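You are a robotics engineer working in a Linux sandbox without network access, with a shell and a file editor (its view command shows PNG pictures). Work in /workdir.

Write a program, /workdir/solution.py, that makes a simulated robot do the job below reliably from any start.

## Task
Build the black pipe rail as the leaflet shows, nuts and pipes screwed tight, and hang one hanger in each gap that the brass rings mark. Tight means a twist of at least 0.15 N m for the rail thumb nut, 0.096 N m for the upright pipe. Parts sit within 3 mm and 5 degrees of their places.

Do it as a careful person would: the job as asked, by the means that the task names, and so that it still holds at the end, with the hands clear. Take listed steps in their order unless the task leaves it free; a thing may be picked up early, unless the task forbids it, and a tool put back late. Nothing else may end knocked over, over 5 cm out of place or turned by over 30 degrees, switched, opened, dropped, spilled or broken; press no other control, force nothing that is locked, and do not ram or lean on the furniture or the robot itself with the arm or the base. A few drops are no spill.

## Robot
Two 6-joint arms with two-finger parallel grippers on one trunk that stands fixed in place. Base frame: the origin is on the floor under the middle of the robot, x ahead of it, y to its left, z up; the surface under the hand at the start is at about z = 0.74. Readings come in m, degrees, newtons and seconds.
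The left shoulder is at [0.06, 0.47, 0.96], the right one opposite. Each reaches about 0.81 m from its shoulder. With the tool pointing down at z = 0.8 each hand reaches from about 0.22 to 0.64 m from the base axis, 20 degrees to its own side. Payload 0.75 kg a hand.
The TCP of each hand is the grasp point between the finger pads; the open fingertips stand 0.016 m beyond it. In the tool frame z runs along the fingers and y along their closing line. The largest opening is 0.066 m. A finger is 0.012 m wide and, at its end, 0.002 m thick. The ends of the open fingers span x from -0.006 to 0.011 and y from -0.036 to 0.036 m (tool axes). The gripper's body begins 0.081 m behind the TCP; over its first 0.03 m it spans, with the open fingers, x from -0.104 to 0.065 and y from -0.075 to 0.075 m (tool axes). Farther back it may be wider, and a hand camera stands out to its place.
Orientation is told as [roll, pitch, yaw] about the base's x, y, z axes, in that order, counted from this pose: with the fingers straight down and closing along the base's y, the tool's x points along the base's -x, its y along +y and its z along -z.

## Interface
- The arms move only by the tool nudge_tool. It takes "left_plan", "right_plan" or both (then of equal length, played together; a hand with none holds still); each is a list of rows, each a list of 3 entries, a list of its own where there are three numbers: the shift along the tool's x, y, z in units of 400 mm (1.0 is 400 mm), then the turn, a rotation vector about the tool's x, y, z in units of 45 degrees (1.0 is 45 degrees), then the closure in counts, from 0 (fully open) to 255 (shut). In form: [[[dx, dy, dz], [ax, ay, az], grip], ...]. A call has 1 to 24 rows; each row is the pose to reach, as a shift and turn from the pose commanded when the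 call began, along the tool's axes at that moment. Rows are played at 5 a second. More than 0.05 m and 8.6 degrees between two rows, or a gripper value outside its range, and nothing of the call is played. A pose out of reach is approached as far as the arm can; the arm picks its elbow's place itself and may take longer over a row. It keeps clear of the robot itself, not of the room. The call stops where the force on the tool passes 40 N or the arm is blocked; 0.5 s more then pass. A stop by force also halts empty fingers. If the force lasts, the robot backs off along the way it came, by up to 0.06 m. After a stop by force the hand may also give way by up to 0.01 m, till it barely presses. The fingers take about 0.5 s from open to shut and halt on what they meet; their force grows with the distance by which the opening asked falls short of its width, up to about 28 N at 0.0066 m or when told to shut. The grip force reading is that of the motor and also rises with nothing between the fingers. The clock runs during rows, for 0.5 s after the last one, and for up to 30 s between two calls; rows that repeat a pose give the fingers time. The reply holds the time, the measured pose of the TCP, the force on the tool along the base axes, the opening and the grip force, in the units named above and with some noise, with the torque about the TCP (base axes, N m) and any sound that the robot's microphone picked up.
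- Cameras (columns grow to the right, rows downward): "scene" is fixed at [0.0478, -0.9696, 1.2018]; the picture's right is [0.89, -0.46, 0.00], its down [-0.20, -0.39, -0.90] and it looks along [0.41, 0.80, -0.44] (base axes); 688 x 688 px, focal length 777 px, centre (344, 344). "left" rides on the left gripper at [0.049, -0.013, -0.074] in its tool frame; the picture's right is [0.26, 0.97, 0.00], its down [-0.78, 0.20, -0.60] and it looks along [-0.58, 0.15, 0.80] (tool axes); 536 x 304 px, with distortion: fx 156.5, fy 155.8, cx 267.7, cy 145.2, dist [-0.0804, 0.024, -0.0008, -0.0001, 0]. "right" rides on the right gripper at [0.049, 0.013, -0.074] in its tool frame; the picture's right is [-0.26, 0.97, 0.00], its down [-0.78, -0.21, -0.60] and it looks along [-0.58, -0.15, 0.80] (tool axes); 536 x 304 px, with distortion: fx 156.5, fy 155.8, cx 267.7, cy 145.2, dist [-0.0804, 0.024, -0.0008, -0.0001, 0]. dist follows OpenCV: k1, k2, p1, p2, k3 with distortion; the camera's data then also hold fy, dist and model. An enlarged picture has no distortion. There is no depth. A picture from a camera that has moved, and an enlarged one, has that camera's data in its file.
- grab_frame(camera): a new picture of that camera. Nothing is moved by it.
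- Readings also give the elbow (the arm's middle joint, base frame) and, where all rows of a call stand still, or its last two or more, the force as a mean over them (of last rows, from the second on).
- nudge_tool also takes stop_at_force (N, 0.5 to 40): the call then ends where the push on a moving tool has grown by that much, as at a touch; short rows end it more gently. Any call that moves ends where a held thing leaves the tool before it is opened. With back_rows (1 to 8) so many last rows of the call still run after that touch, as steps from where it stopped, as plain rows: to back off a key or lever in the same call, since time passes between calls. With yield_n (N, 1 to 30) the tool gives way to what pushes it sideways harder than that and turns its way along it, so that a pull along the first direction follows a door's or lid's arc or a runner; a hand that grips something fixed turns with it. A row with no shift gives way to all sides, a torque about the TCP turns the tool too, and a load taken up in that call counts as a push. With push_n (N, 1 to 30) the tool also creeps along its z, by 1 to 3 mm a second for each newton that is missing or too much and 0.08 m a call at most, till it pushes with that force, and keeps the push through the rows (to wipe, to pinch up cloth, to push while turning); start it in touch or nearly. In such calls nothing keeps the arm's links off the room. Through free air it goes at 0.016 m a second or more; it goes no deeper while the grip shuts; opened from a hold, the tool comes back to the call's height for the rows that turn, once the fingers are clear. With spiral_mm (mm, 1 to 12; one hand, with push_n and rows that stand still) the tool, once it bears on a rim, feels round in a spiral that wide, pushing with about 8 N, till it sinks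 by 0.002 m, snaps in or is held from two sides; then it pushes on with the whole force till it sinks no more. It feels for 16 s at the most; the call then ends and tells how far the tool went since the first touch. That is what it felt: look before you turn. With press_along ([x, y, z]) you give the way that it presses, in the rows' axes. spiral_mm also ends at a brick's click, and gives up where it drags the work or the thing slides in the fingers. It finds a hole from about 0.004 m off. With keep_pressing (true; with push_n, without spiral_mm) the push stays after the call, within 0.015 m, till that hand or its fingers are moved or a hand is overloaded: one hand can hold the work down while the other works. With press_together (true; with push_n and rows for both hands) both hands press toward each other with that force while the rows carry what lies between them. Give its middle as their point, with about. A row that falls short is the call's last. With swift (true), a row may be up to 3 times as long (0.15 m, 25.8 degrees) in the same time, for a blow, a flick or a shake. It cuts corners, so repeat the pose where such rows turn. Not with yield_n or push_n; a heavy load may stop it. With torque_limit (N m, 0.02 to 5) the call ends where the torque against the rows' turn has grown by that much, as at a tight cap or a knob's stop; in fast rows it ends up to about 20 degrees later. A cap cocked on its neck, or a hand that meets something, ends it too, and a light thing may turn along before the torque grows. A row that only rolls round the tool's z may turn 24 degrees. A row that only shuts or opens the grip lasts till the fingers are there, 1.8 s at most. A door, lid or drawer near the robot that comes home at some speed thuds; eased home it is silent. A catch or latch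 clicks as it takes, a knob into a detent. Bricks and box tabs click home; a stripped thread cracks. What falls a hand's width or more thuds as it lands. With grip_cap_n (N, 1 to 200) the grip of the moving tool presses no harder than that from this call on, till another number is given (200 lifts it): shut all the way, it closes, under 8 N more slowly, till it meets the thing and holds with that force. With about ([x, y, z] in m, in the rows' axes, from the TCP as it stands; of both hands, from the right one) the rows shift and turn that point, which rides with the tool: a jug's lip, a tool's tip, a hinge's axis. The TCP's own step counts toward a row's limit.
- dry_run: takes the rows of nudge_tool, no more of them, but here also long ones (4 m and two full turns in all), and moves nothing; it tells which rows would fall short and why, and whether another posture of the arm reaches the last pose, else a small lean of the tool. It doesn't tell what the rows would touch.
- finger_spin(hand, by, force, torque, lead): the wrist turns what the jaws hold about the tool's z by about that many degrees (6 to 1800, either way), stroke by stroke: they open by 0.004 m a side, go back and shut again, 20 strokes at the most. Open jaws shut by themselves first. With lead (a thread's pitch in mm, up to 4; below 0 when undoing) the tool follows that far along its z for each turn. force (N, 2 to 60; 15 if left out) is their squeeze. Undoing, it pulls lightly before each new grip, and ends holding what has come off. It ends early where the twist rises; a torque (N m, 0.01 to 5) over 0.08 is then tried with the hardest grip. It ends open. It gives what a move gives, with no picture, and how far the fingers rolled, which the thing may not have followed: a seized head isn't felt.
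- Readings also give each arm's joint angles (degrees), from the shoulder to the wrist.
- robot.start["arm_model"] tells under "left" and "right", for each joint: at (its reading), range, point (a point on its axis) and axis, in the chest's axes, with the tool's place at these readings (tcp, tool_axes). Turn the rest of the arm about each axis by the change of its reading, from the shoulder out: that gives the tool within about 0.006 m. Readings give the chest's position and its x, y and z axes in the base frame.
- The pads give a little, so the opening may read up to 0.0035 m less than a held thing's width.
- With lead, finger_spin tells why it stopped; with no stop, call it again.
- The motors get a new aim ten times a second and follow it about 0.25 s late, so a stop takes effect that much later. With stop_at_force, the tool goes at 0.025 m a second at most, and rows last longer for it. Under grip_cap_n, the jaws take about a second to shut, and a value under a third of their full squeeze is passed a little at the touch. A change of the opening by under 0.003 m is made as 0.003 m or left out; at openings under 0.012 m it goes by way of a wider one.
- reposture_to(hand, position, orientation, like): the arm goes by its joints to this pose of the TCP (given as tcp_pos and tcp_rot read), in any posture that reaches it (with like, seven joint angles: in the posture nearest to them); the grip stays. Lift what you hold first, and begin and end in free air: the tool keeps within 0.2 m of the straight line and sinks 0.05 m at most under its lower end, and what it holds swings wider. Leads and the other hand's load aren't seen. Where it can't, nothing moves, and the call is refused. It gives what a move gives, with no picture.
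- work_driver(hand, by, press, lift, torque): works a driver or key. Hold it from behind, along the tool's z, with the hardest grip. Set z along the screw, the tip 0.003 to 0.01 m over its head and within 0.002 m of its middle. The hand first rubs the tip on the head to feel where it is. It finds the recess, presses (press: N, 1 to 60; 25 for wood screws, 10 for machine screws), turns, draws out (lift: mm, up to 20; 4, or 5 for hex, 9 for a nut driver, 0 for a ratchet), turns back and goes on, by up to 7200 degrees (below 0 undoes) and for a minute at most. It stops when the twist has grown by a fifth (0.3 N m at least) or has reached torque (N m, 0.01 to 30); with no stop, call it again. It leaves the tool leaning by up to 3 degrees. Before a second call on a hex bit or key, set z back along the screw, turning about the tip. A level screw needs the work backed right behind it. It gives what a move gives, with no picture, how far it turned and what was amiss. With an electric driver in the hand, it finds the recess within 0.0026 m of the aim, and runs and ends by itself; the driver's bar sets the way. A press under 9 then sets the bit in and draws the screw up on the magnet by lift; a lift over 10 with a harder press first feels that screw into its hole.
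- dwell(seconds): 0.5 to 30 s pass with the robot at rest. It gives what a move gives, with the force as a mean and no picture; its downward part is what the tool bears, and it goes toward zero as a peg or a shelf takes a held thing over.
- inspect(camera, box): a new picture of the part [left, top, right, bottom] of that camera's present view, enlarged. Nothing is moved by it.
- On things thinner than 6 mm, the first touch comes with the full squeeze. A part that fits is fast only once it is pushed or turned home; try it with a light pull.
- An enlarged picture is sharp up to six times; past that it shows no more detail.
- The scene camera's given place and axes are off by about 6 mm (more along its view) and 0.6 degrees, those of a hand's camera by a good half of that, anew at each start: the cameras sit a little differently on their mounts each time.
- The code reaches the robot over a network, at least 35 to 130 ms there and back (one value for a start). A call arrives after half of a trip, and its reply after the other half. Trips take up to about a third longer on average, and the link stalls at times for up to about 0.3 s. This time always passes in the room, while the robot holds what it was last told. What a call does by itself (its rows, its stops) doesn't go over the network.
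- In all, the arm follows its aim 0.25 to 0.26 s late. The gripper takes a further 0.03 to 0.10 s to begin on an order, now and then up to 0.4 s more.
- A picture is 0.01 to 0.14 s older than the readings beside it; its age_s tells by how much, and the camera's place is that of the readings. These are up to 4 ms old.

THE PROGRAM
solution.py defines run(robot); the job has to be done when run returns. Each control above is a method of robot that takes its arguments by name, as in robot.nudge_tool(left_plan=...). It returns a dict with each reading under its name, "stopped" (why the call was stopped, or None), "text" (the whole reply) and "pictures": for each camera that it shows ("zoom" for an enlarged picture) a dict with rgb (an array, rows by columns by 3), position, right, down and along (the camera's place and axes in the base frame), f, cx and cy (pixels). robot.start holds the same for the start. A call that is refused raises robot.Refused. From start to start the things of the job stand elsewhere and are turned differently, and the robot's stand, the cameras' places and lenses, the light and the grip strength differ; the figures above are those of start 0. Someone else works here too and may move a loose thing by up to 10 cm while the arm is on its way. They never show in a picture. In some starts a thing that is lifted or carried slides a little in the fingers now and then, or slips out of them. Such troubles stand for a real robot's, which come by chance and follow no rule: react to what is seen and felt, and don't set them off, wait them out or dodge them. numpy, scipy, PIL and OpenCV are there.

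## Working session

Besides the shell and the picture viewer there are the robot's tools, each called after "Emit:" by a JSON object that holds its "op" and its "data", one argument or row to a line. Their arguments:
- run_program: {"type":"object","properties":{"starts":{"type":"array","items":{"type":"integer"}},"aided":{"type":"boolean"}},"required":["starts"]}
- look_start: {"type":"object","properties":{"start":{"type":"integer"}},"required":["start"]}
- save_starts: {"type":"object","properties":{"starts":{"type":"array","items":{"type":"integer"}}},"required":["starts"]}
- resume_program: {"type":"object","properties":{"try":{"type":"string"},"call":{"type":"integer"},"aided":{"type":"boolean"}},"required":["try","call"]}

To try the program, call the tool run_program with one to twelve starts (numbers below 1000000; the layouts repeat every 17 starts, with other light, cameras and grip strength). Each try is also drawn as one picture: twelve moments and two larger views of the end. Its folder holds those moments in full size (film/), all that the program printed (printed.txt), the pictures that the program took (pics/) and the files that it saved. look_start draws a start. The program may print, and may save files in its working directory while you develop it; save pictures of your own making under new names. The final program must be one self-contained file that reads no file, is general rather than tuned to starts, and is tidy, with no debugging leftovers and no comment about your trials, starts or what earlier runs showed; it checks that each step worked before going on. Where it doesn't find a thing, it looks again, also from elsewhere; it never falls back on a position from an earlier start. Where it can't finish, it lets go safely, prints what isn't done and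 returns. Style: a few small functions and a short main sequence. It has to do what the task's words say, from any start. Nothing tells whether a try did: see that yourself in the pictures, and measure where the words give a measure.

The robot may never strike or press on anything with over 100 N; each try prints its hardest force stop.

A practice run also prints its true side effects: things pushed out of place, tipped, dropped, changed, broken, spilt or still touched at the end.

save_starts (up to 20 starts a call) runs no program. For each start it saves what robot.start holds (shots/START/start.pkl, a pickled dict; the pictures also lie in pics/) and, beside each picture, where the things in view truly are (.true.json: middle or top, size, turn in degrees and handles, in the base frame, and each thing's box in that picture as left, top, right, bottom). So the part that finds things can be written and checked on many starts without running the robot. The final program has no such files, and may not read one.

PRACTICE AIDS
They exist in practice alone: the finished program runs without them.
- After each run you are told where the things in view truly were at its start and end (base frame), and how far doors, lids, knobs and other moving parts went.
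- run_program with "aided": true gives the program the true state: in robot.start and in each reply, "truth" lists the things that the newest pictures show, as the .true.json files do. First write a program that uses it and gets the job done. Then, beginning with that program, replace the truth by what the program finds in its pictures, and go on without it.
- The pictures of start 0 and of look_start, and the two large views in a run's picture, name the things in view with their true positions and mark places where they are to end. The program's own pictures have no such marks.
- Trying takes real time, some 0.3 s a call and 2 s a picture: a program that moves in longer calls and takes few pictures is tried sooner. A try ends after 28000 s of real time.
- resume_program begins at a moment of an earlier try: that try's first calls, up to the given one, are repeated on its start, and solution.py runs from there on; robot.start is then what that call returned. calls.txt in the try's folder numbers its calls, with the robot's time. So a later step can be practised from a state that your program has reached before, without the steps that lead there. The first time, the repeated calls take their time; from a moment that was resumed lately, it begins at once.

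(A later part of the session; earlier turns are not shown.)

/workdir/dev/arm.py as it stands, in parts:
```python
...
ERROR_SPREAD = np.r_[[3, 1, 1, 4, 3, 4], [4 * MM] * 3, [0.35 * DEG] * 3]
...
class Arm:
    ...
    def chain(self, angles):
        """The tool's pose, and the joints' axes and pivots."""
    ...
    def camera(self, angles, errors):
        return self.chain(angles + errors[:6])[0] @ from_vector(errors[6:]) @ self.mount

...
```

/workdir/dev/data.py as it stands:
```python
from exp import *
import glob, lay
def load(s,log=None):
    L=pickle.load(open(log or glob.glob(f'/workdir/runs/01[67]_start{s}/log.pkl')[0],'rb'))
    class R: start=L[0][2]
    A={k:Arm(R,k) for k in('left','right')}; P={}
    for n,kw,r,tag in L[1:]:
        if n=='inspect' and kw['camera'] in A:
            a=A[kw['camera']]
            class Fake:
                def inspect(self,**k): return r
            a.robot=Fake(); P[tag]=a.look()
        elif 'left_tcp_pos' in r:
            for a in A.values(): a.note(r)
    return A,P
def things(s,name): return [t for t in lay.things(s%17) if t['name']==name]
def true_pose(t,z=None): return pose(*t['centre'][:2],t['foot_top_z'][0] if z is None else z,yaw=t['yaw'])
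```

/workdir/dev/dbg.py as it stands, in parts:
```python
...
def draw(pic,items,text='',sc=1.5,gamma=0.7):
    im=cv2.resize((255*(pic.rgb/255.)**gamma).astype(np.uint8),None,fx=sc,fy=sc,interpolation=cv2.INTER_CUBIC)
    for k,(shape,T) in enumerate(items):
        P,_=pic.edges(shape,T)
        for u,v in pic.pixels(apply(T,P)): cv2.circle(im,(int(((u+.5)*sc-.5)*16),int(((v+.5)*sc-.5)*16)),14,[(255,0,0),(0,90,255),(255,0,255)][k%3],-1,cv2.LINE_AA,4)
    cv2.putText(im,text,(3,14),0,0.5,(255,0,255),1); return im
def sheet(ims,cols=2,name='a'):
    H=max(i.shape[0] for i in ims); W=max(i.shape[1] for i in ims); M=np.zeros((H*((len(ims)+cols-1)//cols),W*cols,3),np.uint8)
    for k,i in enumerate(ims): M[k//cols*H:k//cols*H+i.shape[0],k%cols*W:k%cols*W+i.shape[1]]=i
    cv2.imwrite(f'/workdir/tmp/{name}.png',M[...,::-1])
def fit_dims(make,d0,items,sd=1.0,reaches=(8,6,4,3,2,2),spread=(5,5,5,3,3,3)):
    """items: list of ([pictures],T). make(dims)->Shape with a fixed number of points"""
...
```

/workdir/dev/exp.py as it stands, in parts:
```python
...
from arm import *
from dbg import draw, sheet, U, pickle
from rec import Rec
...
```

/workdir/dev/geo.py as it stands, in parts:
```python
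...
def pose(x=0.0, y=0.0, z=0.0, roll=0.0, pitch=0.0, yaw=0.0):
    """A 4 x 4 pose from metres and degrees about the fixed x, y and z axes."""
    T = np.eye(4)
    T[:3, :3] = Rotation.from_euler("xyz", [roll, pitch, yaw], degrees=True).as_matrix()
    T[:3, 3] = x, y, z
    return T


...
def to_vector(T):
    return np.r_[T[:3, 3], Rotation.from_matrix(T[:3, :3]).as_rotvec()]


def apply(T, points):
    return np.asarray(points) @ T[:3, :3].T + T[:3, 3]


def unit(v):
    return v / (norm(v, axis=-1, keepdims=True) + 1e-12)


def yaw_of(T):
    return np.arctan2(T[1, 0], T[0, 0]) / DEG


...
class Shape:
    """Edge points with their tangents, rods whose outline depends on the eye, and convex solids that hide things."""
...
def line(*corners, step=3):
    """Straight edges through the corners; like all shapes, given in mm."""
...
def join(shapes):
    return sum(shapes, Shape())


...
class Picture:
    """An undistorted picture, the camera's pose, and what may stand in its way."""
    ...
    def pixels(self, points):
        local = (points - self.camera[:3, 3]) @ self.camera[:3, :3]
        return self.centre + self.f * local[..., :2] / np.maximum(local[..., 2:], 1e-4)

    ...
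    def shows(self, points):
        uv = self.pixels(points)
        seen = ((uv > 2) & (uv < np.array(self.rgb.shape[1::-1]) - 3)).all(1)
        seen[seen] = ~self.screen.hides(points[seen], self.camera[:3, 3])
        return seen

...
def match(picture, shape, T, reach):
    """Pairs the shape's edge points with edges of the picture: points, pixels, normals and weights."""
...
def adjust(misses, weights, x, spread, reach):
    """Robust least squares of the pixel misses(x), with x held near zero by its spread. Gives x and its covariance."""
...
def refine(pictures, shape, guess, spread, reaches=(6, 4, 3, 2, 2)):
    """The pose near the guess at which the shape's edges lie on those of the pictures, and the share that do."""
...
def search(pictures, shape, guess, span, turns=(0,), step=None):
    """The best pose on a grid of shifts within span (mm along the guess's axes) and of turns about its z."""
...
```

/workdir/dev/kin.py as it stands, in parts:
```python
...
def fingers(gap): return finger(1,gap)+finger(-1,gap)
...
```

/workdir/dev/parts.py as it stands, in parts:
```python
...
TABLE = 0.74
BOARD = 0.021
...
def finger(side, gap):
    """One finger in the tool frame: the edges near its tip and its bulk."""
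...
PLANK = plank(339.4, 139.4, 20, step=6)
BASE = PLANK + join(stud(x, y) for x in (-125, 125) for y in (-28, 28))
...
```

View /workdir/start0/pics/000_scene.png

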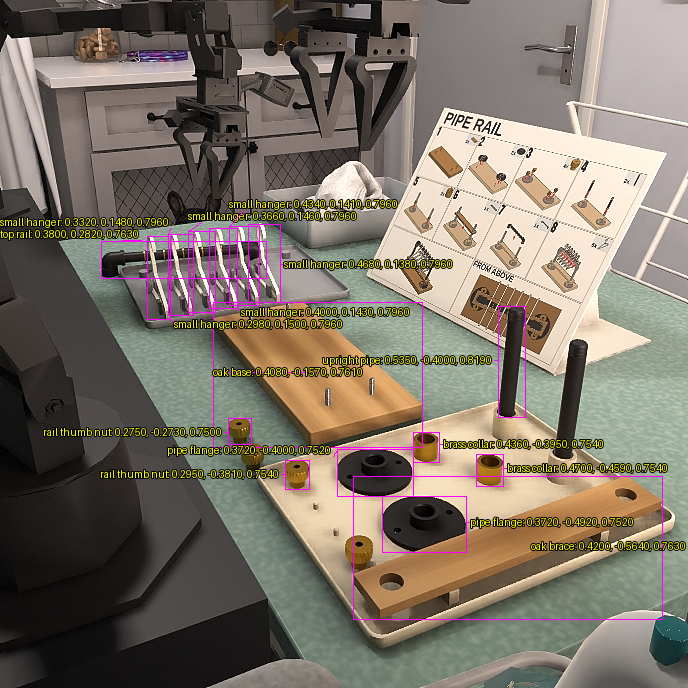

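```bash
cd /workdir; cat dev/lay.py | head -30; cat dev/cal4.py; cat dev/rec.py; python -c "
import json;d=json.load(open('shots/0/pics/000_scene.true.json'))
for t in (d if isinstance(d,list) else d['things']): print({k:v for k,v in t.items() if k!='box'})
" 2>&1 | cut -c1-260; ls shots/0 shots/0/pics
```

```text
import json,glob,numpy as np,pickle
def things(s):
    out=[]
    for f in glob.glob(f'/workdir/shots/{s}/pics/*.true.json'):
        for t in json.load(open(f))['things']:
            if not any(o['name']==t['name'] and o['centre']==t['centre'] for o in out): out.append(t)
    return out
if __name__=='__main__':
  import cv2
  W=360; ims=[]
  for s in range(17):
    T=things(s); im=np.full((420,240,3),255,np.uint8)
    P=lambda x,y:(int((x-0.1)*400),int((0.42-y)*400))
    cv2.circle(im,P(0.06,-0.47),int(.565*400),(0,0,255),1); cv2.circle(im,P(0.06,0.47),int(.565*400),(255,0,0),1)
    for t in T:
        c=t['centre']; a=np.radians(t['yaw']); R=np.array([[np.cos(a),-np.sin(a)],[np.sin(a),np.cos(a)]])
        if t['name'] in('oak base','oak brace','top rail','small hanger'):
            pts=np.array([P(*(R@(np.array(t['size'][:2])*k/2)+c[:2])) for k in ([1,1],[1,-1],[-1,-1],[-1,1])])
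            cv2.polylines(im,[pts],True,(0,90,160),1)
        else: cv2.circle(im,P(*c[:2]),int(t['size'][0]*200),(0,0,0),1)
        if t['name']=='oak brace':
            pts=np.array([P(*(R@np.array(k)+c[:2])) for k in ([.16,.21],[.16,-.04],[-.16,-.04],[-.16,.21])]); cv2.polylines(im,[pts],True,(150,150,150),1)
    cv2.putText(im,str(s),(3,14),0,.5,(0,0,0)); cv2.rectangle(im,(0,0),(239,419),(0,0,0),1); cv2.line(im,P(.19,.42),P(.19,-.7),(200,200,200))
    ims.append(im)
    b=[t for t in T if t['name']=='oak base'][0]; h=[t for t in T if t['name']=='small hanger']; br=[t for t in T if t['name']=='oak brace']
    a=np.radians(b['yaw']); d=np.array([np.cos(a),np.sin(a)])*.125; c=np.array(b['centre'][:2])
    print(s,b['centre'][:2],b['yaw'],np.round([np.linalg.norm(c+k*d-[.06,-.47]) for k in(1,-1)],3),'hang',np.round(np.mean([t['centre'][:2] for t in h],0),3) if h else None,h[0]['yaw'] if h else None,'brace',br[0]['centre'][:2] if br else None)
  ims.append(ims[0]*0)
  cv2.imwrite('/workdir/tmp/a.png',np.vstack([np.hstack(ims[k:k+6]) for k in (0,6,12)]))
from kin import *
import sys
S=plank(339.4,139.4,20,6)+join(rod(3,0,20,x,y,4)+circle(2,22.2,x,y,10) for x in (-125,125) for y in (-28,28))
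s=int(sys.argv[1]); x0={0:[-0.12,0.72,-0.33,0.04,0.29,-0.91,1.28,2.43,4.02],4:[0.14,0.7,-0.47,-0.47,0.89,-0.12,-0.33,2.3,-0.15],13:[1.93,0.6,-0.09,-4.59,-0.32,3.29,-2.5,-1.7,-1.2]}[s]
K,B,D=pickle.load(open(f'/workdir/tmp/D{s}.pkl','rb')); B=pose(z=0.002)@B
D=[d for d in D if d['sup']>0.6 and d['n']>150]
M=mount('right')
for d in D:
    d['T'],_=refine(d['pics'],S,d['T'],(2,2,2,.4,.4,.4),(3,2,2))
    prs=[match(p,S,d['T'],2) for p in d['pics']]; w=np.concatenate([p[3] for p in prs])
    def misses(x):
        T=d['T']@from_vector(x); return np.concatenate([((p.pixels(apply(T,P))-uv)*n).sum(1) for p,(P,uv,n,_) in zip(d['pics'],prs)])
    x,cov=adjust(misses,w,np.zeros(6),np.array([50,50,50,20,20,20])/U,2)
    d['Z']=inv(d['C'])@d['T']@from_vector(x); d['L']=np.linalg.cholesky(inv(cov)).T; d['cov']=cov
from scipy.optimize import least_squares
def cam(x,d,mode):
    dq=x[:6]+(x[15:21]*d['tau'] if mode>0 else 0)+(x[21:27]*np.tanh(d['tau']/0.02) if mode>1 else 0)
    return K.fk(d['q']+dq)@from_vector(x[6:12]/U)@M
def res(x,mode):
    Bx=B@pose(x[12]*MM,x[13]*MM,yaw=x[14])
    return np.r_[np.concatenate([d['L']@to_vector(inv(d['Z'])@inv(cam(x,d,mode))@Bx) for d in D])/2,x[:6]/5,x[6:9]/8,x[9:12]/0.8,x[12:14]/0.5,x[14]/0.5,x[15:]/2]
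for mode in (0,1,2):
    f=least_squares(res,np.r_[x0,np.zeros(18)],args=(mode,),loss='soft_l1'); x=f.x
    Bx=B@pose(x[12]*MM,x[13]*MM,yaw=x[14]); E=[]
    for d in D:
        H=cam(x,d,mode)@inv(M); Ht=Bx@inv(d['Z'])@inv(M)
        E.append(np.r_[(Ht[:3,3]-H[:3,3])*1e3,Rotation.from_matrix(Ht[:3,:3]@H[:3,:3].T).as_rotvec()/DEG])
    E=np.array(E)
    print(s,len(D),mode,'cost %.0f'%f.cost,'med',np.median(abs(E),0),'off',x[:6],'cam',x[6:12],'\n      comp',x[15:21],'back',x[21:])
    if mode==2 and len(sys.argv)>2:
        for d,e in zip(D,E): print(d['q'].round(),d['tau'][3:],e,(np.sqrt(np.diag(d['cov']))*U)[3:].max().round(2))
"""dev helper: wraps the robot, keeps a log of all calls (no pixels) in log.pkl"""
import pickle, numpy as np
class Rec:
    def __init__(s,robot):
        s._r=robot; s.log=[]; s.start=robot.start; s.Refused=robot.Refused; s.tag=None
        s._add('start',{},robot.start)
    def _add(s,name,kw,r):
        e={k:v for k,v in r.items() if k!='pictures'}
        e['pictures']={c:dict(p) for c,p in r.get('pictures',{}).items()}
        s.log.append((name,kw,e,s.tag))
    def __getattr__(s,name):
        f=getattr(s._r,name)
        def g(**kw):
            r=f(**kw); s._add(name,kw,r); return r
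        return g
    def save(s): pickle.dump(s.log,open('log.pkl','wb'))
{'name': 'oak base', 'centre': [0.408, -0.157, 0.761], 'size': [0.34, 0.14, 0.043], 'yaw': -91.0, 'tilt': 0, 'foot_top_z': [0.74, 0.783]}
{'name': 'pipe flange', 'centre': [0.372, -0.4, 0.752], 'size': [0.076, 0.076, 0.017], 'yaw': -90.0, 'tilt': 0, 'foot_top_z': [0.744, 0.761]}
{'name': 'brass collar', 'centre': [0.436, -0.395, 0.754], 'size': [0.026, 0.026, 0.02], 'yaw': 93.0, 'tilt': 0, 'foot_top_z': [0.744, 0.764]}
{'name': 'pipe flange', 'centre': [0.372, -0.492, 0.752], 'size': [0.076, 0.076, 0.017], 'yaw': -90.0, 'tilt': 0, 'foot_top_z': [0.744, 0.761]}
{'name': 'brass collar', 'centre': [0.47, -0.459, 0.754], 'size': [0.026, 0.026, 0.02], 'yaw': -47.0, 'tilt': 0, 'foot_top_z': [0.744, 0.764]}
{'name': 'oak brace', 'centre': [0.42, -0.564, 0.763], 'size': [0.296, 0.044, 0.01], 'yaw': 0.0, 'tilt': 0, 'foot_top_z': [0.758, 0.768]}
{'name': 'top rail', 'centre': [0.38, 0.282, 0.763], 'size': [0.278, 0.028, 0.041], 'yaw': 164.0, 'tilt': 1, 'foot_top_z': [0.74, 0.786]}
{'name': 'small hanger', 'centre': [0.298, 0.15, 0.796], 'size': [0.005, 0.15, 0.105], 'yaw': -4.0, 'tilt': 0, 'foot_top_z': [0.744, 0.849]}
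{'name': 'small hanger', 'centre': [0.332, 0.148, 0.796], 'size': [0.005, 0.15, 0.105], 'yaw': -4.0, 'tilt': 0, 'foot_top_z': [0.744, 0.849]}
{'name': 'small hanger', 'centre': [0.366, 0.146, 0.796], 'size': [0.005, 0.15, 0.105], 'yaw': -4.0, 'tilt': 0, 'foot_top_z': [0.744, 0.849]}
{'name': 'small hanger', 'centre': [0.4, 0.143, 0.796], 'size': [0.005, 0.15, 0.105], 'yaw': -4.0, 'tilt': 0, 'foot_top_z': [0.744, 0.849]}
{'name': 'small hanger', 'centre': [0.434, 0.141, 0.796], 'size': [0.005, 0.15, 0.105], 'yaw': -4.0, 'tilt': 0, 'foot_top_z': [0.744, 0.849]}
{'name': 'small hanger', 'centre': [0.468, 0.138, 0.796], 'size': [0.005, 0.15, 0.105], 'yaw': -4.0, 'tilt': 0, 'foot_top_z': [0.744, 0.849]}
{'name': 'rail thumb nut', 'centre': [0.295, -0.381, 0.754], 'size': [0.024, 0.024, 0.021], 'yaw': -90.0, 'tilt': 0, 'foot_top_z': [0.744, 0.765]}
{'name': 'rail thumb nut', 'centre': [0.275, -0.273, 0.75], 'size': [0.024, 0.024, 0.021], 'yaw': 144.0, 'tilt': 0, 'foot_top_z': [0.74, 0.761]}
{'name': 'upright pipe', 'centre': [0.535, -0.4, 0.819], 'size': [0.017, 0.017, 0.15], 'yaw': -90.0, 'tilt': 0, 'foot_top_z': [0.744, 0.894]}
shots/0:
pics
start.pkl

shots/0/pics:
000_left.json
000_left.png
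000_left.true.json
000_right.json
000_right.png
000_right.true.json
000_scene.json
000_scene.png
000_scene.true.json
```

```bash
cd /workdir/dev; cat > t1.py <<'E'
from data import *
import time
A,P=load(100)
for k,p in P.items(): print(k,p.rgb.shape,round(p.f,1),p.centre)
def grid(z,x0,x1,y0,y1,step=0.002):
    x,y=np.meshgrid(np.arange(x0,x1,step),np.arange(y0,y1,step),indexing='ij')
    return np.stack([x,y,z+0*x],-1)
ims=[]
for s in (100,103,107,112):
    A,P=load(s)
    for k in (0,9):
        p=P['right',k]; G=grid(.75,.15,.7,-.7,.15); t=time.time()
        im=cv2.remap(p.rgb,p.pixels(G).astype(np.float32),None,cv2.INTER_LINEAR); seen=p.shows(G.reshape(-1,3)).reshape(G.shape[:2])
        im[~seen]//=3; ims.append(im[::-1,::-1].copy())
print(time.time()-t)
sheet(ims,2)
E
rm -f ../tmp/a.png; python t1.py
```

```text
('right', 0) (306, 536, 3) 147.7 [267.1 144.8]
('right', 1) (306, 536, 3) 147.7 [267.1 144.8]
('rightf', 1) (306, 536, 3) 478.1 [258.2 186.4]
('right', 2) (306, 536, 3) 147.7 [267.1 144.8]
('right', 3) (306, 536, 3) 147.7 [267.1 144.8]
('right', 4) (306, 536, 3) 147.7 [267.1 144.8]
('right', 5) (306, 536, 3) 147.7 [267.1 144.8]
('rightf', 5) (306, 536, 3) 478.1 [258.2 186.4]
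('right', 6) (306, 536, 3) 147.7 [267.1 144.8]
('right', 7) (306, 536, 3) 147.7 [267.1 144.8]
('right', 8) (306, 536, 3) 147.7 [267.1 144.8]
('right', 9) (306, 536, 3) 147.7 [267.1 144.8]
('right', 10) (306, 536, 3) 147.7 [267.1 144.8]
('right', 11) (306, 536, 3) 147.7 [267.1 144.8]
('left', 0) (306, 536, 3) 147.7 [267.1 144.8]
('left', 1) (306, 536, 3) 147.7 [267.1 144.8]
('leftf', 1) (306, 536, 3) 478.1 [279.3 186.4]
('left', 2) (306, 536, 3) 147.7 [267.1 144.8]
('left', 3) (306, 536, 3) 147.7 [267.1 144.8]
('leftf', 3) (306, 536, 3) 478.1 [279.3 186.4]
('left', 4) (306, 536, 3) 147.7 [267.1 144.8]
('left', 5) (306, 536, 3) 147.7 [267.1 144.8]
('left', 6) (306, 536, 3) 147.7 [267.1 144.8]
('left', 7) (306, 536, 3) 147.7 [267.1 144.8]
0.05587005615234375
```

View /workdir/tmp/a.png

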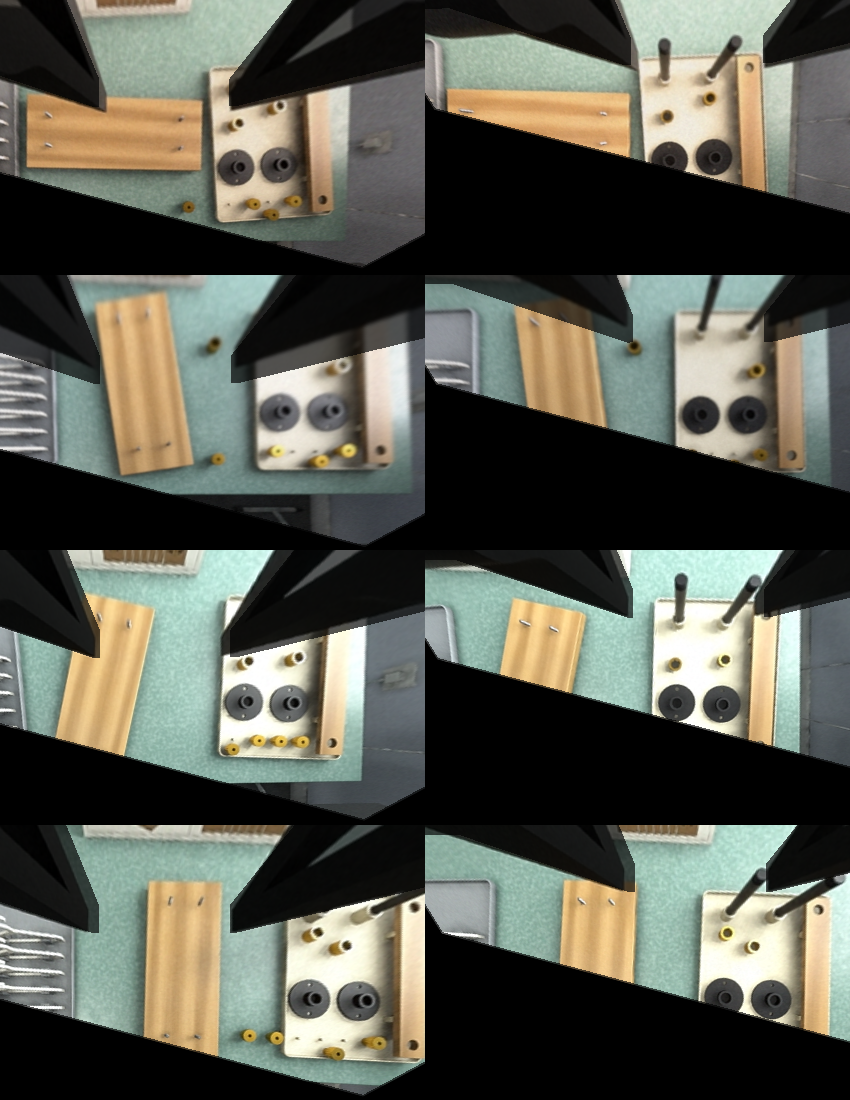

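```bash
cd /workdir/dev; cat > see.py <<'E'
from arm import *

# ---------------------------------------------------------------- finding things

CELL = 2 * MM
AREA = np.stack(np.meshgrid(np.arange(0.16, 0.70, CELL), np.arange(-0.70, 0.50, CELL), indexing="ij"), -1)


def top_view(picture, z):
    """The colours that the picture shows on the level z of the work area; NaN where it shows nothing."""
    points = np.dstack([AREA, np.full(AREA.shape[:2], z)])
    colours = cv2.remap(picture.rgb, picture.pixels(points).astype(np.float32), None, cv2.INTER_LINEAR) + 4.0
    colours[~picture.shows(points.reshape(-1, 3)).reshape(AREA.shape[:2])] = np.nan
    return colours


def warmth(colours):
    """Below zero for the green table, near zero for grey, about 0.4 for oak and more for brass."""
    return (colours[..., 0] - colours[..., 2]) / (colours[..., 0] + colours[..., 2])


def best_box(evidence, length, width, yaws, rim=12 * MM):
    """Where a box of that size has most evidence inside and least round it: the pose and a score up to 1."""
    n = int((np.hypot(length, width) / 2 + rim) / CELL)
    x, y = np.mgrid[-n:n + 1, -n:n + 1] * CELL
    found = []
    for yaw in yaws:
        c, s = np.cos(yaw * DEG), np.sin(yaw * DEG)
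        outside = np.maximum(abs(c * x + s * y) - length / 2, abs(c * y - s * x) - width / 2)
        inner, outer = outside < 0, (outside >= 0) & (outside < rim)
        table = cv2.filter2D(np.nan_to_num(evidence), -1, (inner - 1.0 * outer) / (inner | outer).sum(), borderType=cv2.BORDER_CONSTANT)
        found.append((table.max(), *AREA.reshape(-1, 2)[table.argmax()], yaw))
    score, x, y, yaw = max(found)
    return pose(x, y, yaw=yaw), score


def spot_base(picture):
    """The base as one picture shows it, or None."""
    oak = np.clip((warmth(top_view(picture, TABLE + BOARD)) - 0.22) / 0.05, -1, 1)
    T, score = best_box(oak, 0.34, 0.14, range(-90, 90, 4))
    T, share = refine([picture], PLANK, pose(z=TABLE + BOARD) @ T, (15, 15, 15, 4, 4, 4), (12, 8, 6, 4, 3, 2, 2))
    print('   spot %.2f %.2f'%(score,share),end='')
    return T if score > 0.5 and share > 0.6 else None


def calibrate(arm, fingers, sightings):
    """Finds the arm's errors from a picture of its fingers and from sightings of the base: (picture, pose) pairs."""
    gap = arm.gap
    tips = join(finger(side, gap)[0] for side in (1, -1))
    fingers.screen = Shape()
    tool = arm.chain(fingers.angles + arm.errors[:6])[0]
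    seen, share = refine([fingers], tips, search([fingers], tips, tool, (9, 9, 9), step=0.8), (2, 2, 2, 0.3, 0.3, 0.3))
    print('fingers %.2f'%share,end=' ')
    start = sightings[0][1]
    start = pose(*start[:2, 3], TABLE + BOARD, yaw=yaw_of(start))
    pictures = [fingers] + [picture for picture, _ in sightings]
    shapes = [tips] + [BASE] * len(sightings)
    poses = [seen] + [T @ pose(yaw=180 * (T[:2, 0] @ start[:2, 0] < 0)) for _, T in sightings]
    spread = np.r_[ERROR_SPREAD, 0.05, 0.05, 2 * MM, 5]

    def place(x):
        for picture in pictures:
            picture.camera = arm.camera(picture.angles, x[:12])
        return [arm.chain(fingers.angles + x[:6])[0]] + [start @ pose(*x[12:15], yaw=x[15])] * len(sightings)

    x = np.zeros(16)
    for reaches in ((300, 30, 6), (3,), (2,), (2,)):
        pairs = [match(*triple, 3) for triple in zip(pictures, shapes, poses)]

        def misses(x):
            return np.concatenate([((picture.pixels(apply(T, points)) - uv) * n).sum(1)
                                   for picture, T, (points, uv, n, _) in zip(pictures, place(x), pairs)])
        weights = np.concatenate([pair[3] for pair in pairs])
        for reach in reaches:
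            x, cov = adjust(misses, weights, x, spread, reach)
        poses = place(x)
    arm.errors = x[:12]
    arm.cov=cov
    return poses[1], (weights * (abs(misses(x)) < 1.2)).mean()
E
cat > t2.py <<'E'
from data import *
from see import *
import time,sys
out={}
for s in map(int,sys.argv[1:]):
    A,P=load(s); t=time.time()
    a=A['right']; S=[(P['right',k],spot_base(P['right',k])) for k in range(8)]; print()
    S=[x for x in S if x[1] is not None]
    B,sh=calibrate(a,P['rightf',1],S); t0=true_pose(things(s,'oak base')[0],.761)
    e=a.errors.copy(); e[6:]*=U
    print(s,len(S),'%.2f'%sh,e,(B[:3,3]-t0[:3,3])*1e3,'%.1f'%((yaw_of(B)-yaw_of(t0)+90)%180-90),'%.1fs'%(time.time()-t))
    pickle.dump((a.errors,B),open(f'/workdir/tmp/cal{s}.pkl','wb'))
sd=np.sqrt(np.diag(a.cov)); sd[6:12]*=U; sd[12:15]*=1e3; print(sd)
E
python t2.py $(seq 100 116)
```

```text
   spot 0.88 0.94   spot 0.89 0.96   spot 0.80 0.88   spot 0.80 0.92   spot 0.44 0.86   spot 0.61 0.94   spot 0.43 0.69   spot 0.88 0.96
fingers 0.49 100 6 0.74 [ 0.13  0.42 -0.56 -1.34  2.82 -0.59 -1.37  2.8  -6.36 -0.11 -0.12  0.16] [-5.3  -2.14  0.07] -0.5 4.4s
   spot 0.73 0.96   spot 0.78 0.96   spot 0.38 0.94   spot 0.29 0.86   spot 0.42 0.96   spot 0.38 0.96   spot 0.68 0.94   spot 0.60 0.95
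fingers 0.49 101 4 0.70 [ 1.04  0.25  0.22 -3.16  0.66  2.12 -2.55 -3.19  2.48  0.14  0.14  0.01] [-5.18 -3.74  0.5 ] -0.8 3.5s
   spot 0.85 0.96   spot 0.62 0.95   spot 0.52 0.96   spot 0.53 0.96   spot 0.43 0.95   spot 0.38 0.96   spot 0.51 0.72   spot 0.85 0.96
fingers 0.55 102 6 0.80 [-0.28 -0.01  0.08 -0.02  0.41 -1.09  0.34 -0.49 -1.89  0.15  0.25  0.06] [-1.31 -1.55  0.2 ] -0.5 4.5s
   spot 0.84 0.94   spot 0.85 0.95   spot 0.39 0.95   spot 0.35 0.84   spot 0.67 0.94   spot 0.62 0.95   spot 0.08 0.85   spot 0.80 0.94
fingers 0.51 103 5 0.69 [-0.02  0.05 -0.05 -0.21 -1.3   0.15  4.14 -1.06  4.38 -0.11 -0.25 -0.12] [ 5.54 -1.59  1.21] 0.8 4.7s
   spot 0.81 0.97   spot 0.81 0.96   spot 0.23 0.94   spot 0.54 0.95   spot 0.69 0.95   spot 0.71 0.96   spot 0.14 0.66   spot 0.83 0.96
fingers 0.50 104 6 0.79 [-0.04 -0.15  0.56  0.79 -0.89  0.17  1.36  0.57 -2.81  0.36 -0.15  0.22] [-0.78  3.33 -0.94] 0.3 4.4s
   spot 0.88 0.94   spot 0.89 0.95   spot 0.50 0.94   spot 0.81 0.96   spot 0.51 0.93   spot 0.64 0.95   spot 0.62 0.93   spot 0.86 0.96
fingers 0.50 105 8 0.74 [ 0.77  0.12 -0.13  0.3  -0.22  3.11 -1.6   1.01 -1.38  0.05  0.07  0.26] [-4.3   6.16  0.09] 0.4 4.1s
   spot 0.39 0.95   spot 0.33 0.94   spot 0.08 0.65   spot 0.51 0.95   spot 0.57 0.96   spot 0.68 0.96   spot 0.30 0.73   spot 0.68 0.88
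fingers 0.50 106 4 0.79 [-0.31 -0.09  0.56 -0.4   1.11 -0.95  0.33 -0.32  3.84  0.42 -0.05  0.12] [-3.46 -4.3   0.6 ] 0.1 3.7s
   spot 0.59 0.96   spot 0.62 0.90   spot 0.25 0.89   spot 0.45 0.88   spot 0.50 0.91   spot 0.57 0.97   spot 0.29 0.95   spot 0.58 0.94
fingers 0.56 107 5 0.69 [-0.2  -0.11  0.11  1.01  1.7  -0.19  1.25 -3.08 -4.49  0.34  0.04  0.11] [-7.51 -2.73  0.  ] 0.9 3.4s
   spot 0.28 0.91   spot 0.42 0.96   spot 0.21 0.96   spot 0.23 0.94   spot 0.31 0.92   spot 0.21 0.93   spot 0.08 0.27   spot 0.44 0.90
fingers 0.51 Traceback (most recent call last):
  File "/workdir/dev/t2.py", line 9, in <module>
    B,sh=calibrate(a,P['rightf',1],S); t0=true_pose(things(s,'oak base')[0],.761)
         ~~~~~~~~~^^^^^^^^^^^^^^^^^^^
  File "/workdir/dev/see.py", line 54, in calibrate
    start = sightings[0][1]
            ~~~~~~~~~^^^
IndexError: list index out of range
```

```bash
cd /workdir/dev; cat > t3.py <<'E'
from data import *
from see import *
ims=[]
for s in range(100,117):
    A,P=load(s); a=A['right']; p=P['right',0]; t0=true_pose(things(s,'oak base')[0],.761)
    C=top_view(p,.761); W=warmth(C); loc=apply(inv(t0),np.dstack([AREA,0*AREA[...,0]+.761])); m=(abs(loc[...,0])<.14)&(abs(loc[...,1])<.04)
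    g=(W<0)&(C[...,1]>60)&(C[...,1]>C[...,0]*1.08)
    print(s,np.nanpercentile(W[m],[10,50,90]),np.nanmedian(C[m],0),'green',np.nanmedian(C[g],0),np.nanpercentile(W[g],[10,50,90]))
    if s in(100,103,108,111):
        f=P['rightf',1]; f.screen=Shape(); tips=join(finger(side,a.gap)[0] for side in (1,-1)); tool=a.chain(f.angles)[0]
        seen, share = refine([f], tips, search([f], tips, tool, (9, 9, 9), step=0.8), (2, 2, 2, 0.3, 0.3, 0.3))
        ims.append(draw(f,[(tips,seen)],str(s),sc=1.2,gamma=.5))
sheet(ims,2)
E
rm -f ../tmp/a.png; python t3.py
```

```text
100 [0.31 0.34 0.37] [204. 154. 102.] green [153. 172. 155.] [-0.02 -0.01 -0.  ]
101 [0.29 0.31 0.34] [223. 178. 117.] green [140. 169. 157.] [-0.07 -0.05 -0.03]
102 [0.27 0.3  0.33] [167. 135.  89.] green [123. 150. 141.] [-0.09 -0.07 -0.02]
103 [0.26 0.29 0.32] [203. 161. 111.] green [127. 153. 148.] [-0.09 -0.08 -0.06]
104 [0.28 0.3  0.33] [216. 171. 115.] green [140. 164. 152.] [-0.06 -0.05 -0.02]
105 [0.28 0.32 0.36] [234. 179. 120.] green [161. 181. 168.] [-0.04 -0.02 -0.02]
106 [0.19 0.25 0.31] [258. 220. 154.] green [183. 213. 198.] [-0.05 -0.04 -0.02]
107 [0.25 0.27 0.3 ] [232. 194. 134.] green [150. 184. 172.] [-0.08 -0.07 -0.06]
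108 [0.21 0.24 0.27] [196. 164. 118.] green [122. 154. 154.] [-0.12 -0.11 -0.08]
109 [0.32 0.34 0.37] [196. 151.  96.] green [114. 134. 120.] [-0.04 -0.02 -0.01]
110 [0.22 0.25 0.28] [234. 193. 141.] green [149. 182. 182.] [-0.12 -0.1  -0.08]
111 [0.3  0.32 0.35] [232. 179. 118.] green [172. 196. 178.] [-0.03 -0.02 -0.01]
112 [0.25 0.28 0.3 ] [217. 179. 123.] green [141. 172. 160.] [-0.07 -0.06 -0.04]
113 [0.25 0.27 0.3 ] [233. 188. 133.] green [158. 185. 173.] [-0.06 -0.05 -0.03]
114 [0.26 0.28 0.31] [174. 142.  97.] green [118. 143. 134.] [-0.08 -0.06 -0.04]
115 [0.33 0.35 0.38] [187. 140.  89.] green [123. 142. 126.] [-0.03 -0.01 -0.  ]
116 [0.17 0.23 0.28] [240. 212. 148.] green [150. 184. 171.] [-0.08 -0.07 -0.05]
```

View /workdir/tmp/a.png

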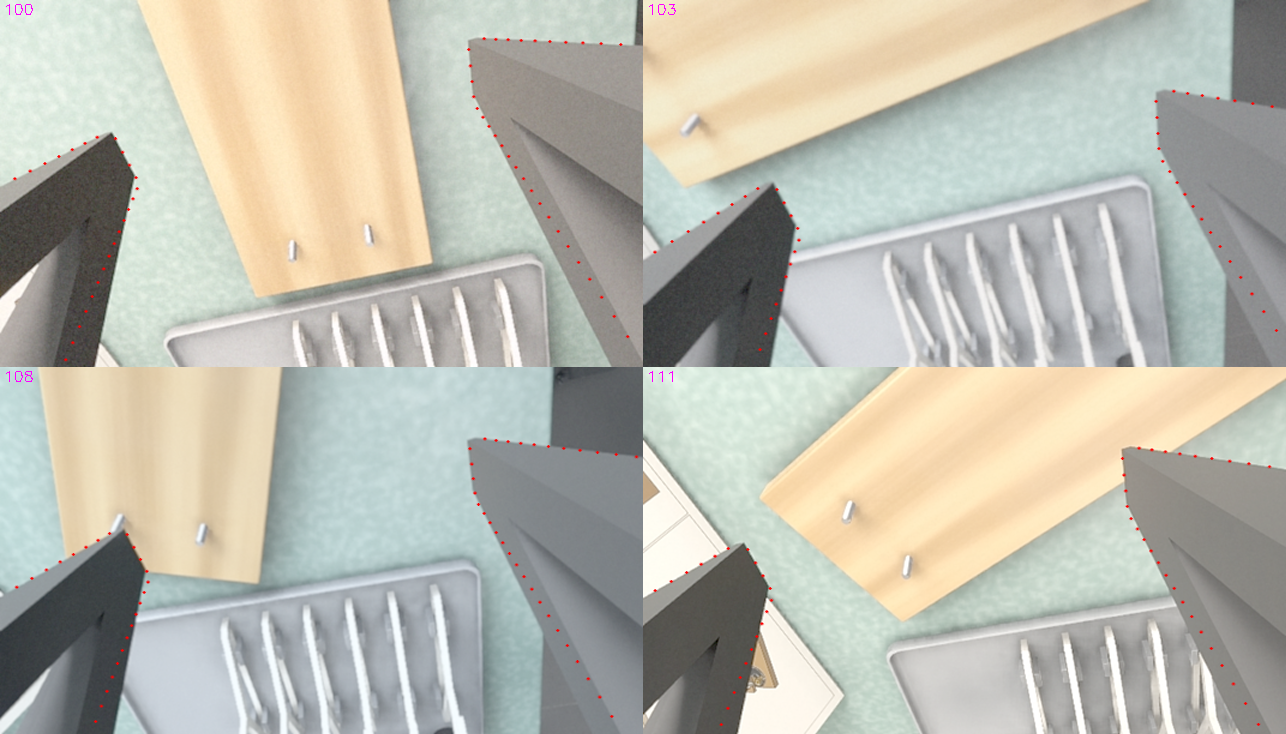

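```bash
cd /workdir/dev; python - <<'E'
import re
s=open('see.py').read()
s=s.replace("(warmth(top_view(picture, TABLE + BOARD)) - 0.22) / 0.05","(warmth(top_view(picture, TABLE + BOARD)) - 0.15) / 0.05")
s=s.replace("score > 0.5 and share > 0.6","score > 0.25 and share > 0.8")
s=s.replace("    print('   spot %.2f %.2f'%(score,share),end='')\n","")
open('see.py','w').write(s)
E
cat > t4.py <<'E'
from data import *
import see
from see import *
# calibrate with the tip + upper edges only, then look at the lower edge
def tipsonly(side,gap):
    def out(points): return [(x, side * (y + gap / 2 / MM), z) for x, y, z in points]
    return line(*out([(8.3, 0, 16), (-3.6, 0, 16)]),step=1.5) + line(*out([(8.3, 1.8, 16), (15.6, 17.8, -20)])),None
items=[]
for s in range(100,117):
    A,P=load(s); a=A['right']; S=[(P['right',k],spot_base(P['right',k])) for k in range(8)]
    S=[x for x in S if x[1] is not None]
    # no fingers: blank picture
    f=P['rightf',1]; keep=f.tensor; f.tensor=keep*0
    B,sh=calibrate(a,f,S); e0=a.errors.copy(); f.tensor=keep; a.errors=np.zeros(12); 
    for p,_ in S+[(f,0)]: p.camera=a.camera(p.angles,a.errors)
    see.finger=tipsonly
    B,sh=calibrate(a,f,S); e=a.errors.copy()
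    d=e-e0; d[6:]*=U; e[6:]*=U; print(s,len(S),d,e[6:9])
    f2=P['rightf',5]; f2.screen=Shape(); f2.camera=a.camera(f2.angles,a.errors)
    items.append([(q.rgb,q.f,q.centre,inv(a.chain(q.angles+a.errors[:6])[0])@q.camera) for q in (f,f2)])
pickle.dump(items,open('/workdir/tmp/fing.pkl','wb'))
E
python t4.py
```

```text
fingers 0.00 fingers 0.90 100 8 [-0.01  0.   -0.02 -0.01  0.04 -0.17  0.19  0.07 -0.11  0.01 -0.04  0.17] [-1.36  2.84 -6.39]
fingers 0.00 fingers 0.87 101 8 [-0.02 -0.58  0.34  0.06 -0.25 -0.15  0.47  0.59  3.92  0.15 -0.11  0.09] [-2.56 -3.09  2.49]
fingers 0.00 fingers 0.90 102 8 [ 0.    0.02  0.06 -0.01 -0.1   0.02 -0.73  0.14 -0.05  0.01  0.16  0.06] [ 0.35 -0.45 -1.86]
fingers 0.00 fingers 0.88 103 8 [ 0.05  0.03 -0.11  0.06  0.05  0.28  0.73  0.34  0.68  0.05 -0.16 -0.1 ] [ 4.14 -1.03  4.33]
fingers 0.00 fingers 0.89 104 8 [ 0.01  0.05  0.01 -0.03 -0.13 -0.19 -0.86 -0.12 -0.06 -0.04  0.19  0.21] [ 1.43  0.63 -2.95]
fingers 0.00 fingers 0.90 105 8 [-0.   -0.02  0.04  0.   -0.03 -0.26  0.09 -0.42  0.3  -0.08 -0.02  0.22] [-1.6   0.97 -1.36]
fingers 0.00 fingers 0.87 106 7 [-0.03  0.05 -0.12  0.04 -0.09  0.07 -0.35  0.29  1.36  0.05  0.05 -0.08] [ 0.06 -0.79  4.74]
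fingers 0.00 fingers 0.91 107 8 [ 0.09  0.53 -0.67  0.36  0.39  0.67  1.9   3.36 -0.26  0.53 -0.34  0.07] [ 1.26 -3.12 -4.5 ]
fingers 0.00 fingers 0.90 108 8 [-0.   -0.01  0.04 -0.01 -0.04 -0.54 -0.07 -0.4   0.02 -0.1   0.02  0.52] [ 4.55  3.38 -6.49]
fingers 0.00 fingers 0.90 109 6 [ 0.01  0.08 -0.18  0.02  0.04 -0.03 -0.43  0.42  0.53  0.05  0.07  0.08] [-0.44  1.4   4.6 ]
fingers 0.00 fingers 0.86 110 8 [-0.   -0.12  0.15 -0.01 -0.12  0.06  0.05  1.31 -0.1   0.22  0.03 -0.02] [-2.84 -1.09  0.93]
fingers 0.00 fingers 0.88 111 8 [ 0.01 -0.02 -0.01  0.03  0.01 -0.06  1.34  0.97  0.06  0.12 -0.27  0.16] [1.83 3.85 3.36]
fingers 0.00 fingers 0.91 112 8 [ 0.03 -0.08 -0.04  0.08 -0.    0.18  0.31  0.52  1.41  0.1  -0.07 -0.04] [-3.85 -2.99  6.74]
fingers 0.00 fingers 0.91 113 8 [ 0.03  0.12  0.04 -0.04  0.04 -0.01 -0.04 -0.02 -1.34 -0.02 -0.    0.15] [ 3.52  4.93 -4.23]
fingers 0.00 fingers 0.90 114 8 [ 0.03 -0.06  0.04  0.03  0.02  0.03  1.04  0.04  0.67  0.   -0.21  0.03] [ 2.14 -2.62 -9.32]
fingers 0.00 fingers 0.64 115 7 [-0.   -0.05  0.05  0.   -0.05 -0.35 -0.05 -0.29  0.37 -0.06  0.01  0.33] [-0.24 -2.28  5.35]
fingers 0.00 fingers 0.88 116 6 [ 0.    0.03  0.    0.    0.06 -0.33  0.19  0.33 -0.78  0.06 -0.04  0.37] [-1.02  2.45 -3.67]
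```

```bash
cd /workdir/dev; cat > t5.py <<'E'
from data import *
from see import *
items=pickle.load(open('/workdir/tmp/fing.pkl','rb'))
pics=[[Picture(dict(rgb=r,f=f,cx=c[0]+.5,cy=c[1]+.5),C) for r,f,c,C in it] for it in items]
def make(d):
    S=Shape()
    for side in (1,-1):
        out=lambda pts:[(x,side*(y+33),z) for x,y,z in pts]
        def seg(a,b,n):
            a,b=np.array(out([a,b])); return Shape([(MM*(a+(b-a)*(k+.5)/n),unit(b-a)) for k in range(n)])
        S=S+seg((d[0],d[5],16),(d[1],d[5],16),8)+seg((d[1],d[5],16),(d[2],d[3],-20),14)+seg((d[0],1.8+d[6],16),(15.6,d[4],-20),14)
    return S
S,T=fit_dims(make,[8.3,-3.6,-8,0,17.8,0,0],[(p,np.eye(4)) for p in pics],sd=[.3,1,3,3,2,.2,1],reaches=(16,10,6,4,3,2,2),spread=(.5,.5,.5,.1,.1,.1))
print(np.array([to_vector(t)*U for t in T]).std(0))
sheet([draw(pics[k][0],[(S,T[k])],sc=1.2,gamma=.5) for k in (0,3,8,15)],2)
E
rm -f ../tmp/a.png; python t5.py
```

```text
Traceback (most recent call last):
  File "/workdir/dev/t5.py", line 13, in <module>
    S,T=fit_dims(make,[8.3,-3.6,-8,0,17.8,0,0],[(p,np.eye(4)) for p in pics],sd=[.3,1,3,3,2,.2,1],reaches=(16,10,6,4,3,2,2),spread=(.5,.5,.5,.1,.1,.1))
        ^^^^^^^^
NameError: name 'fit_dims' is not defined
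```

View /workdir/tmp/a.png

```text
The path /workdir/tmp/a.png does not exist. Please provide a valid path.
```

```bash
cd /workdir/dev; sed -i 's/from dbg import draw, sheet, U, pickle/from dbg import draw, sheet, U, pickle, fit_dims/' exp.py; time python t5.py
```

```text
dims [  8.21  -1.61 -14.27   3.43  17.54  -0.02   0.47] +- [0.16 0.12 0.22 0.11 0.34 0.04 0.38] med 0.09
[0.04 0.02 0.11 0.02 0.01 0.02]
real	0m3.538s
user	0m5.207s
sys	0m0.158s
```

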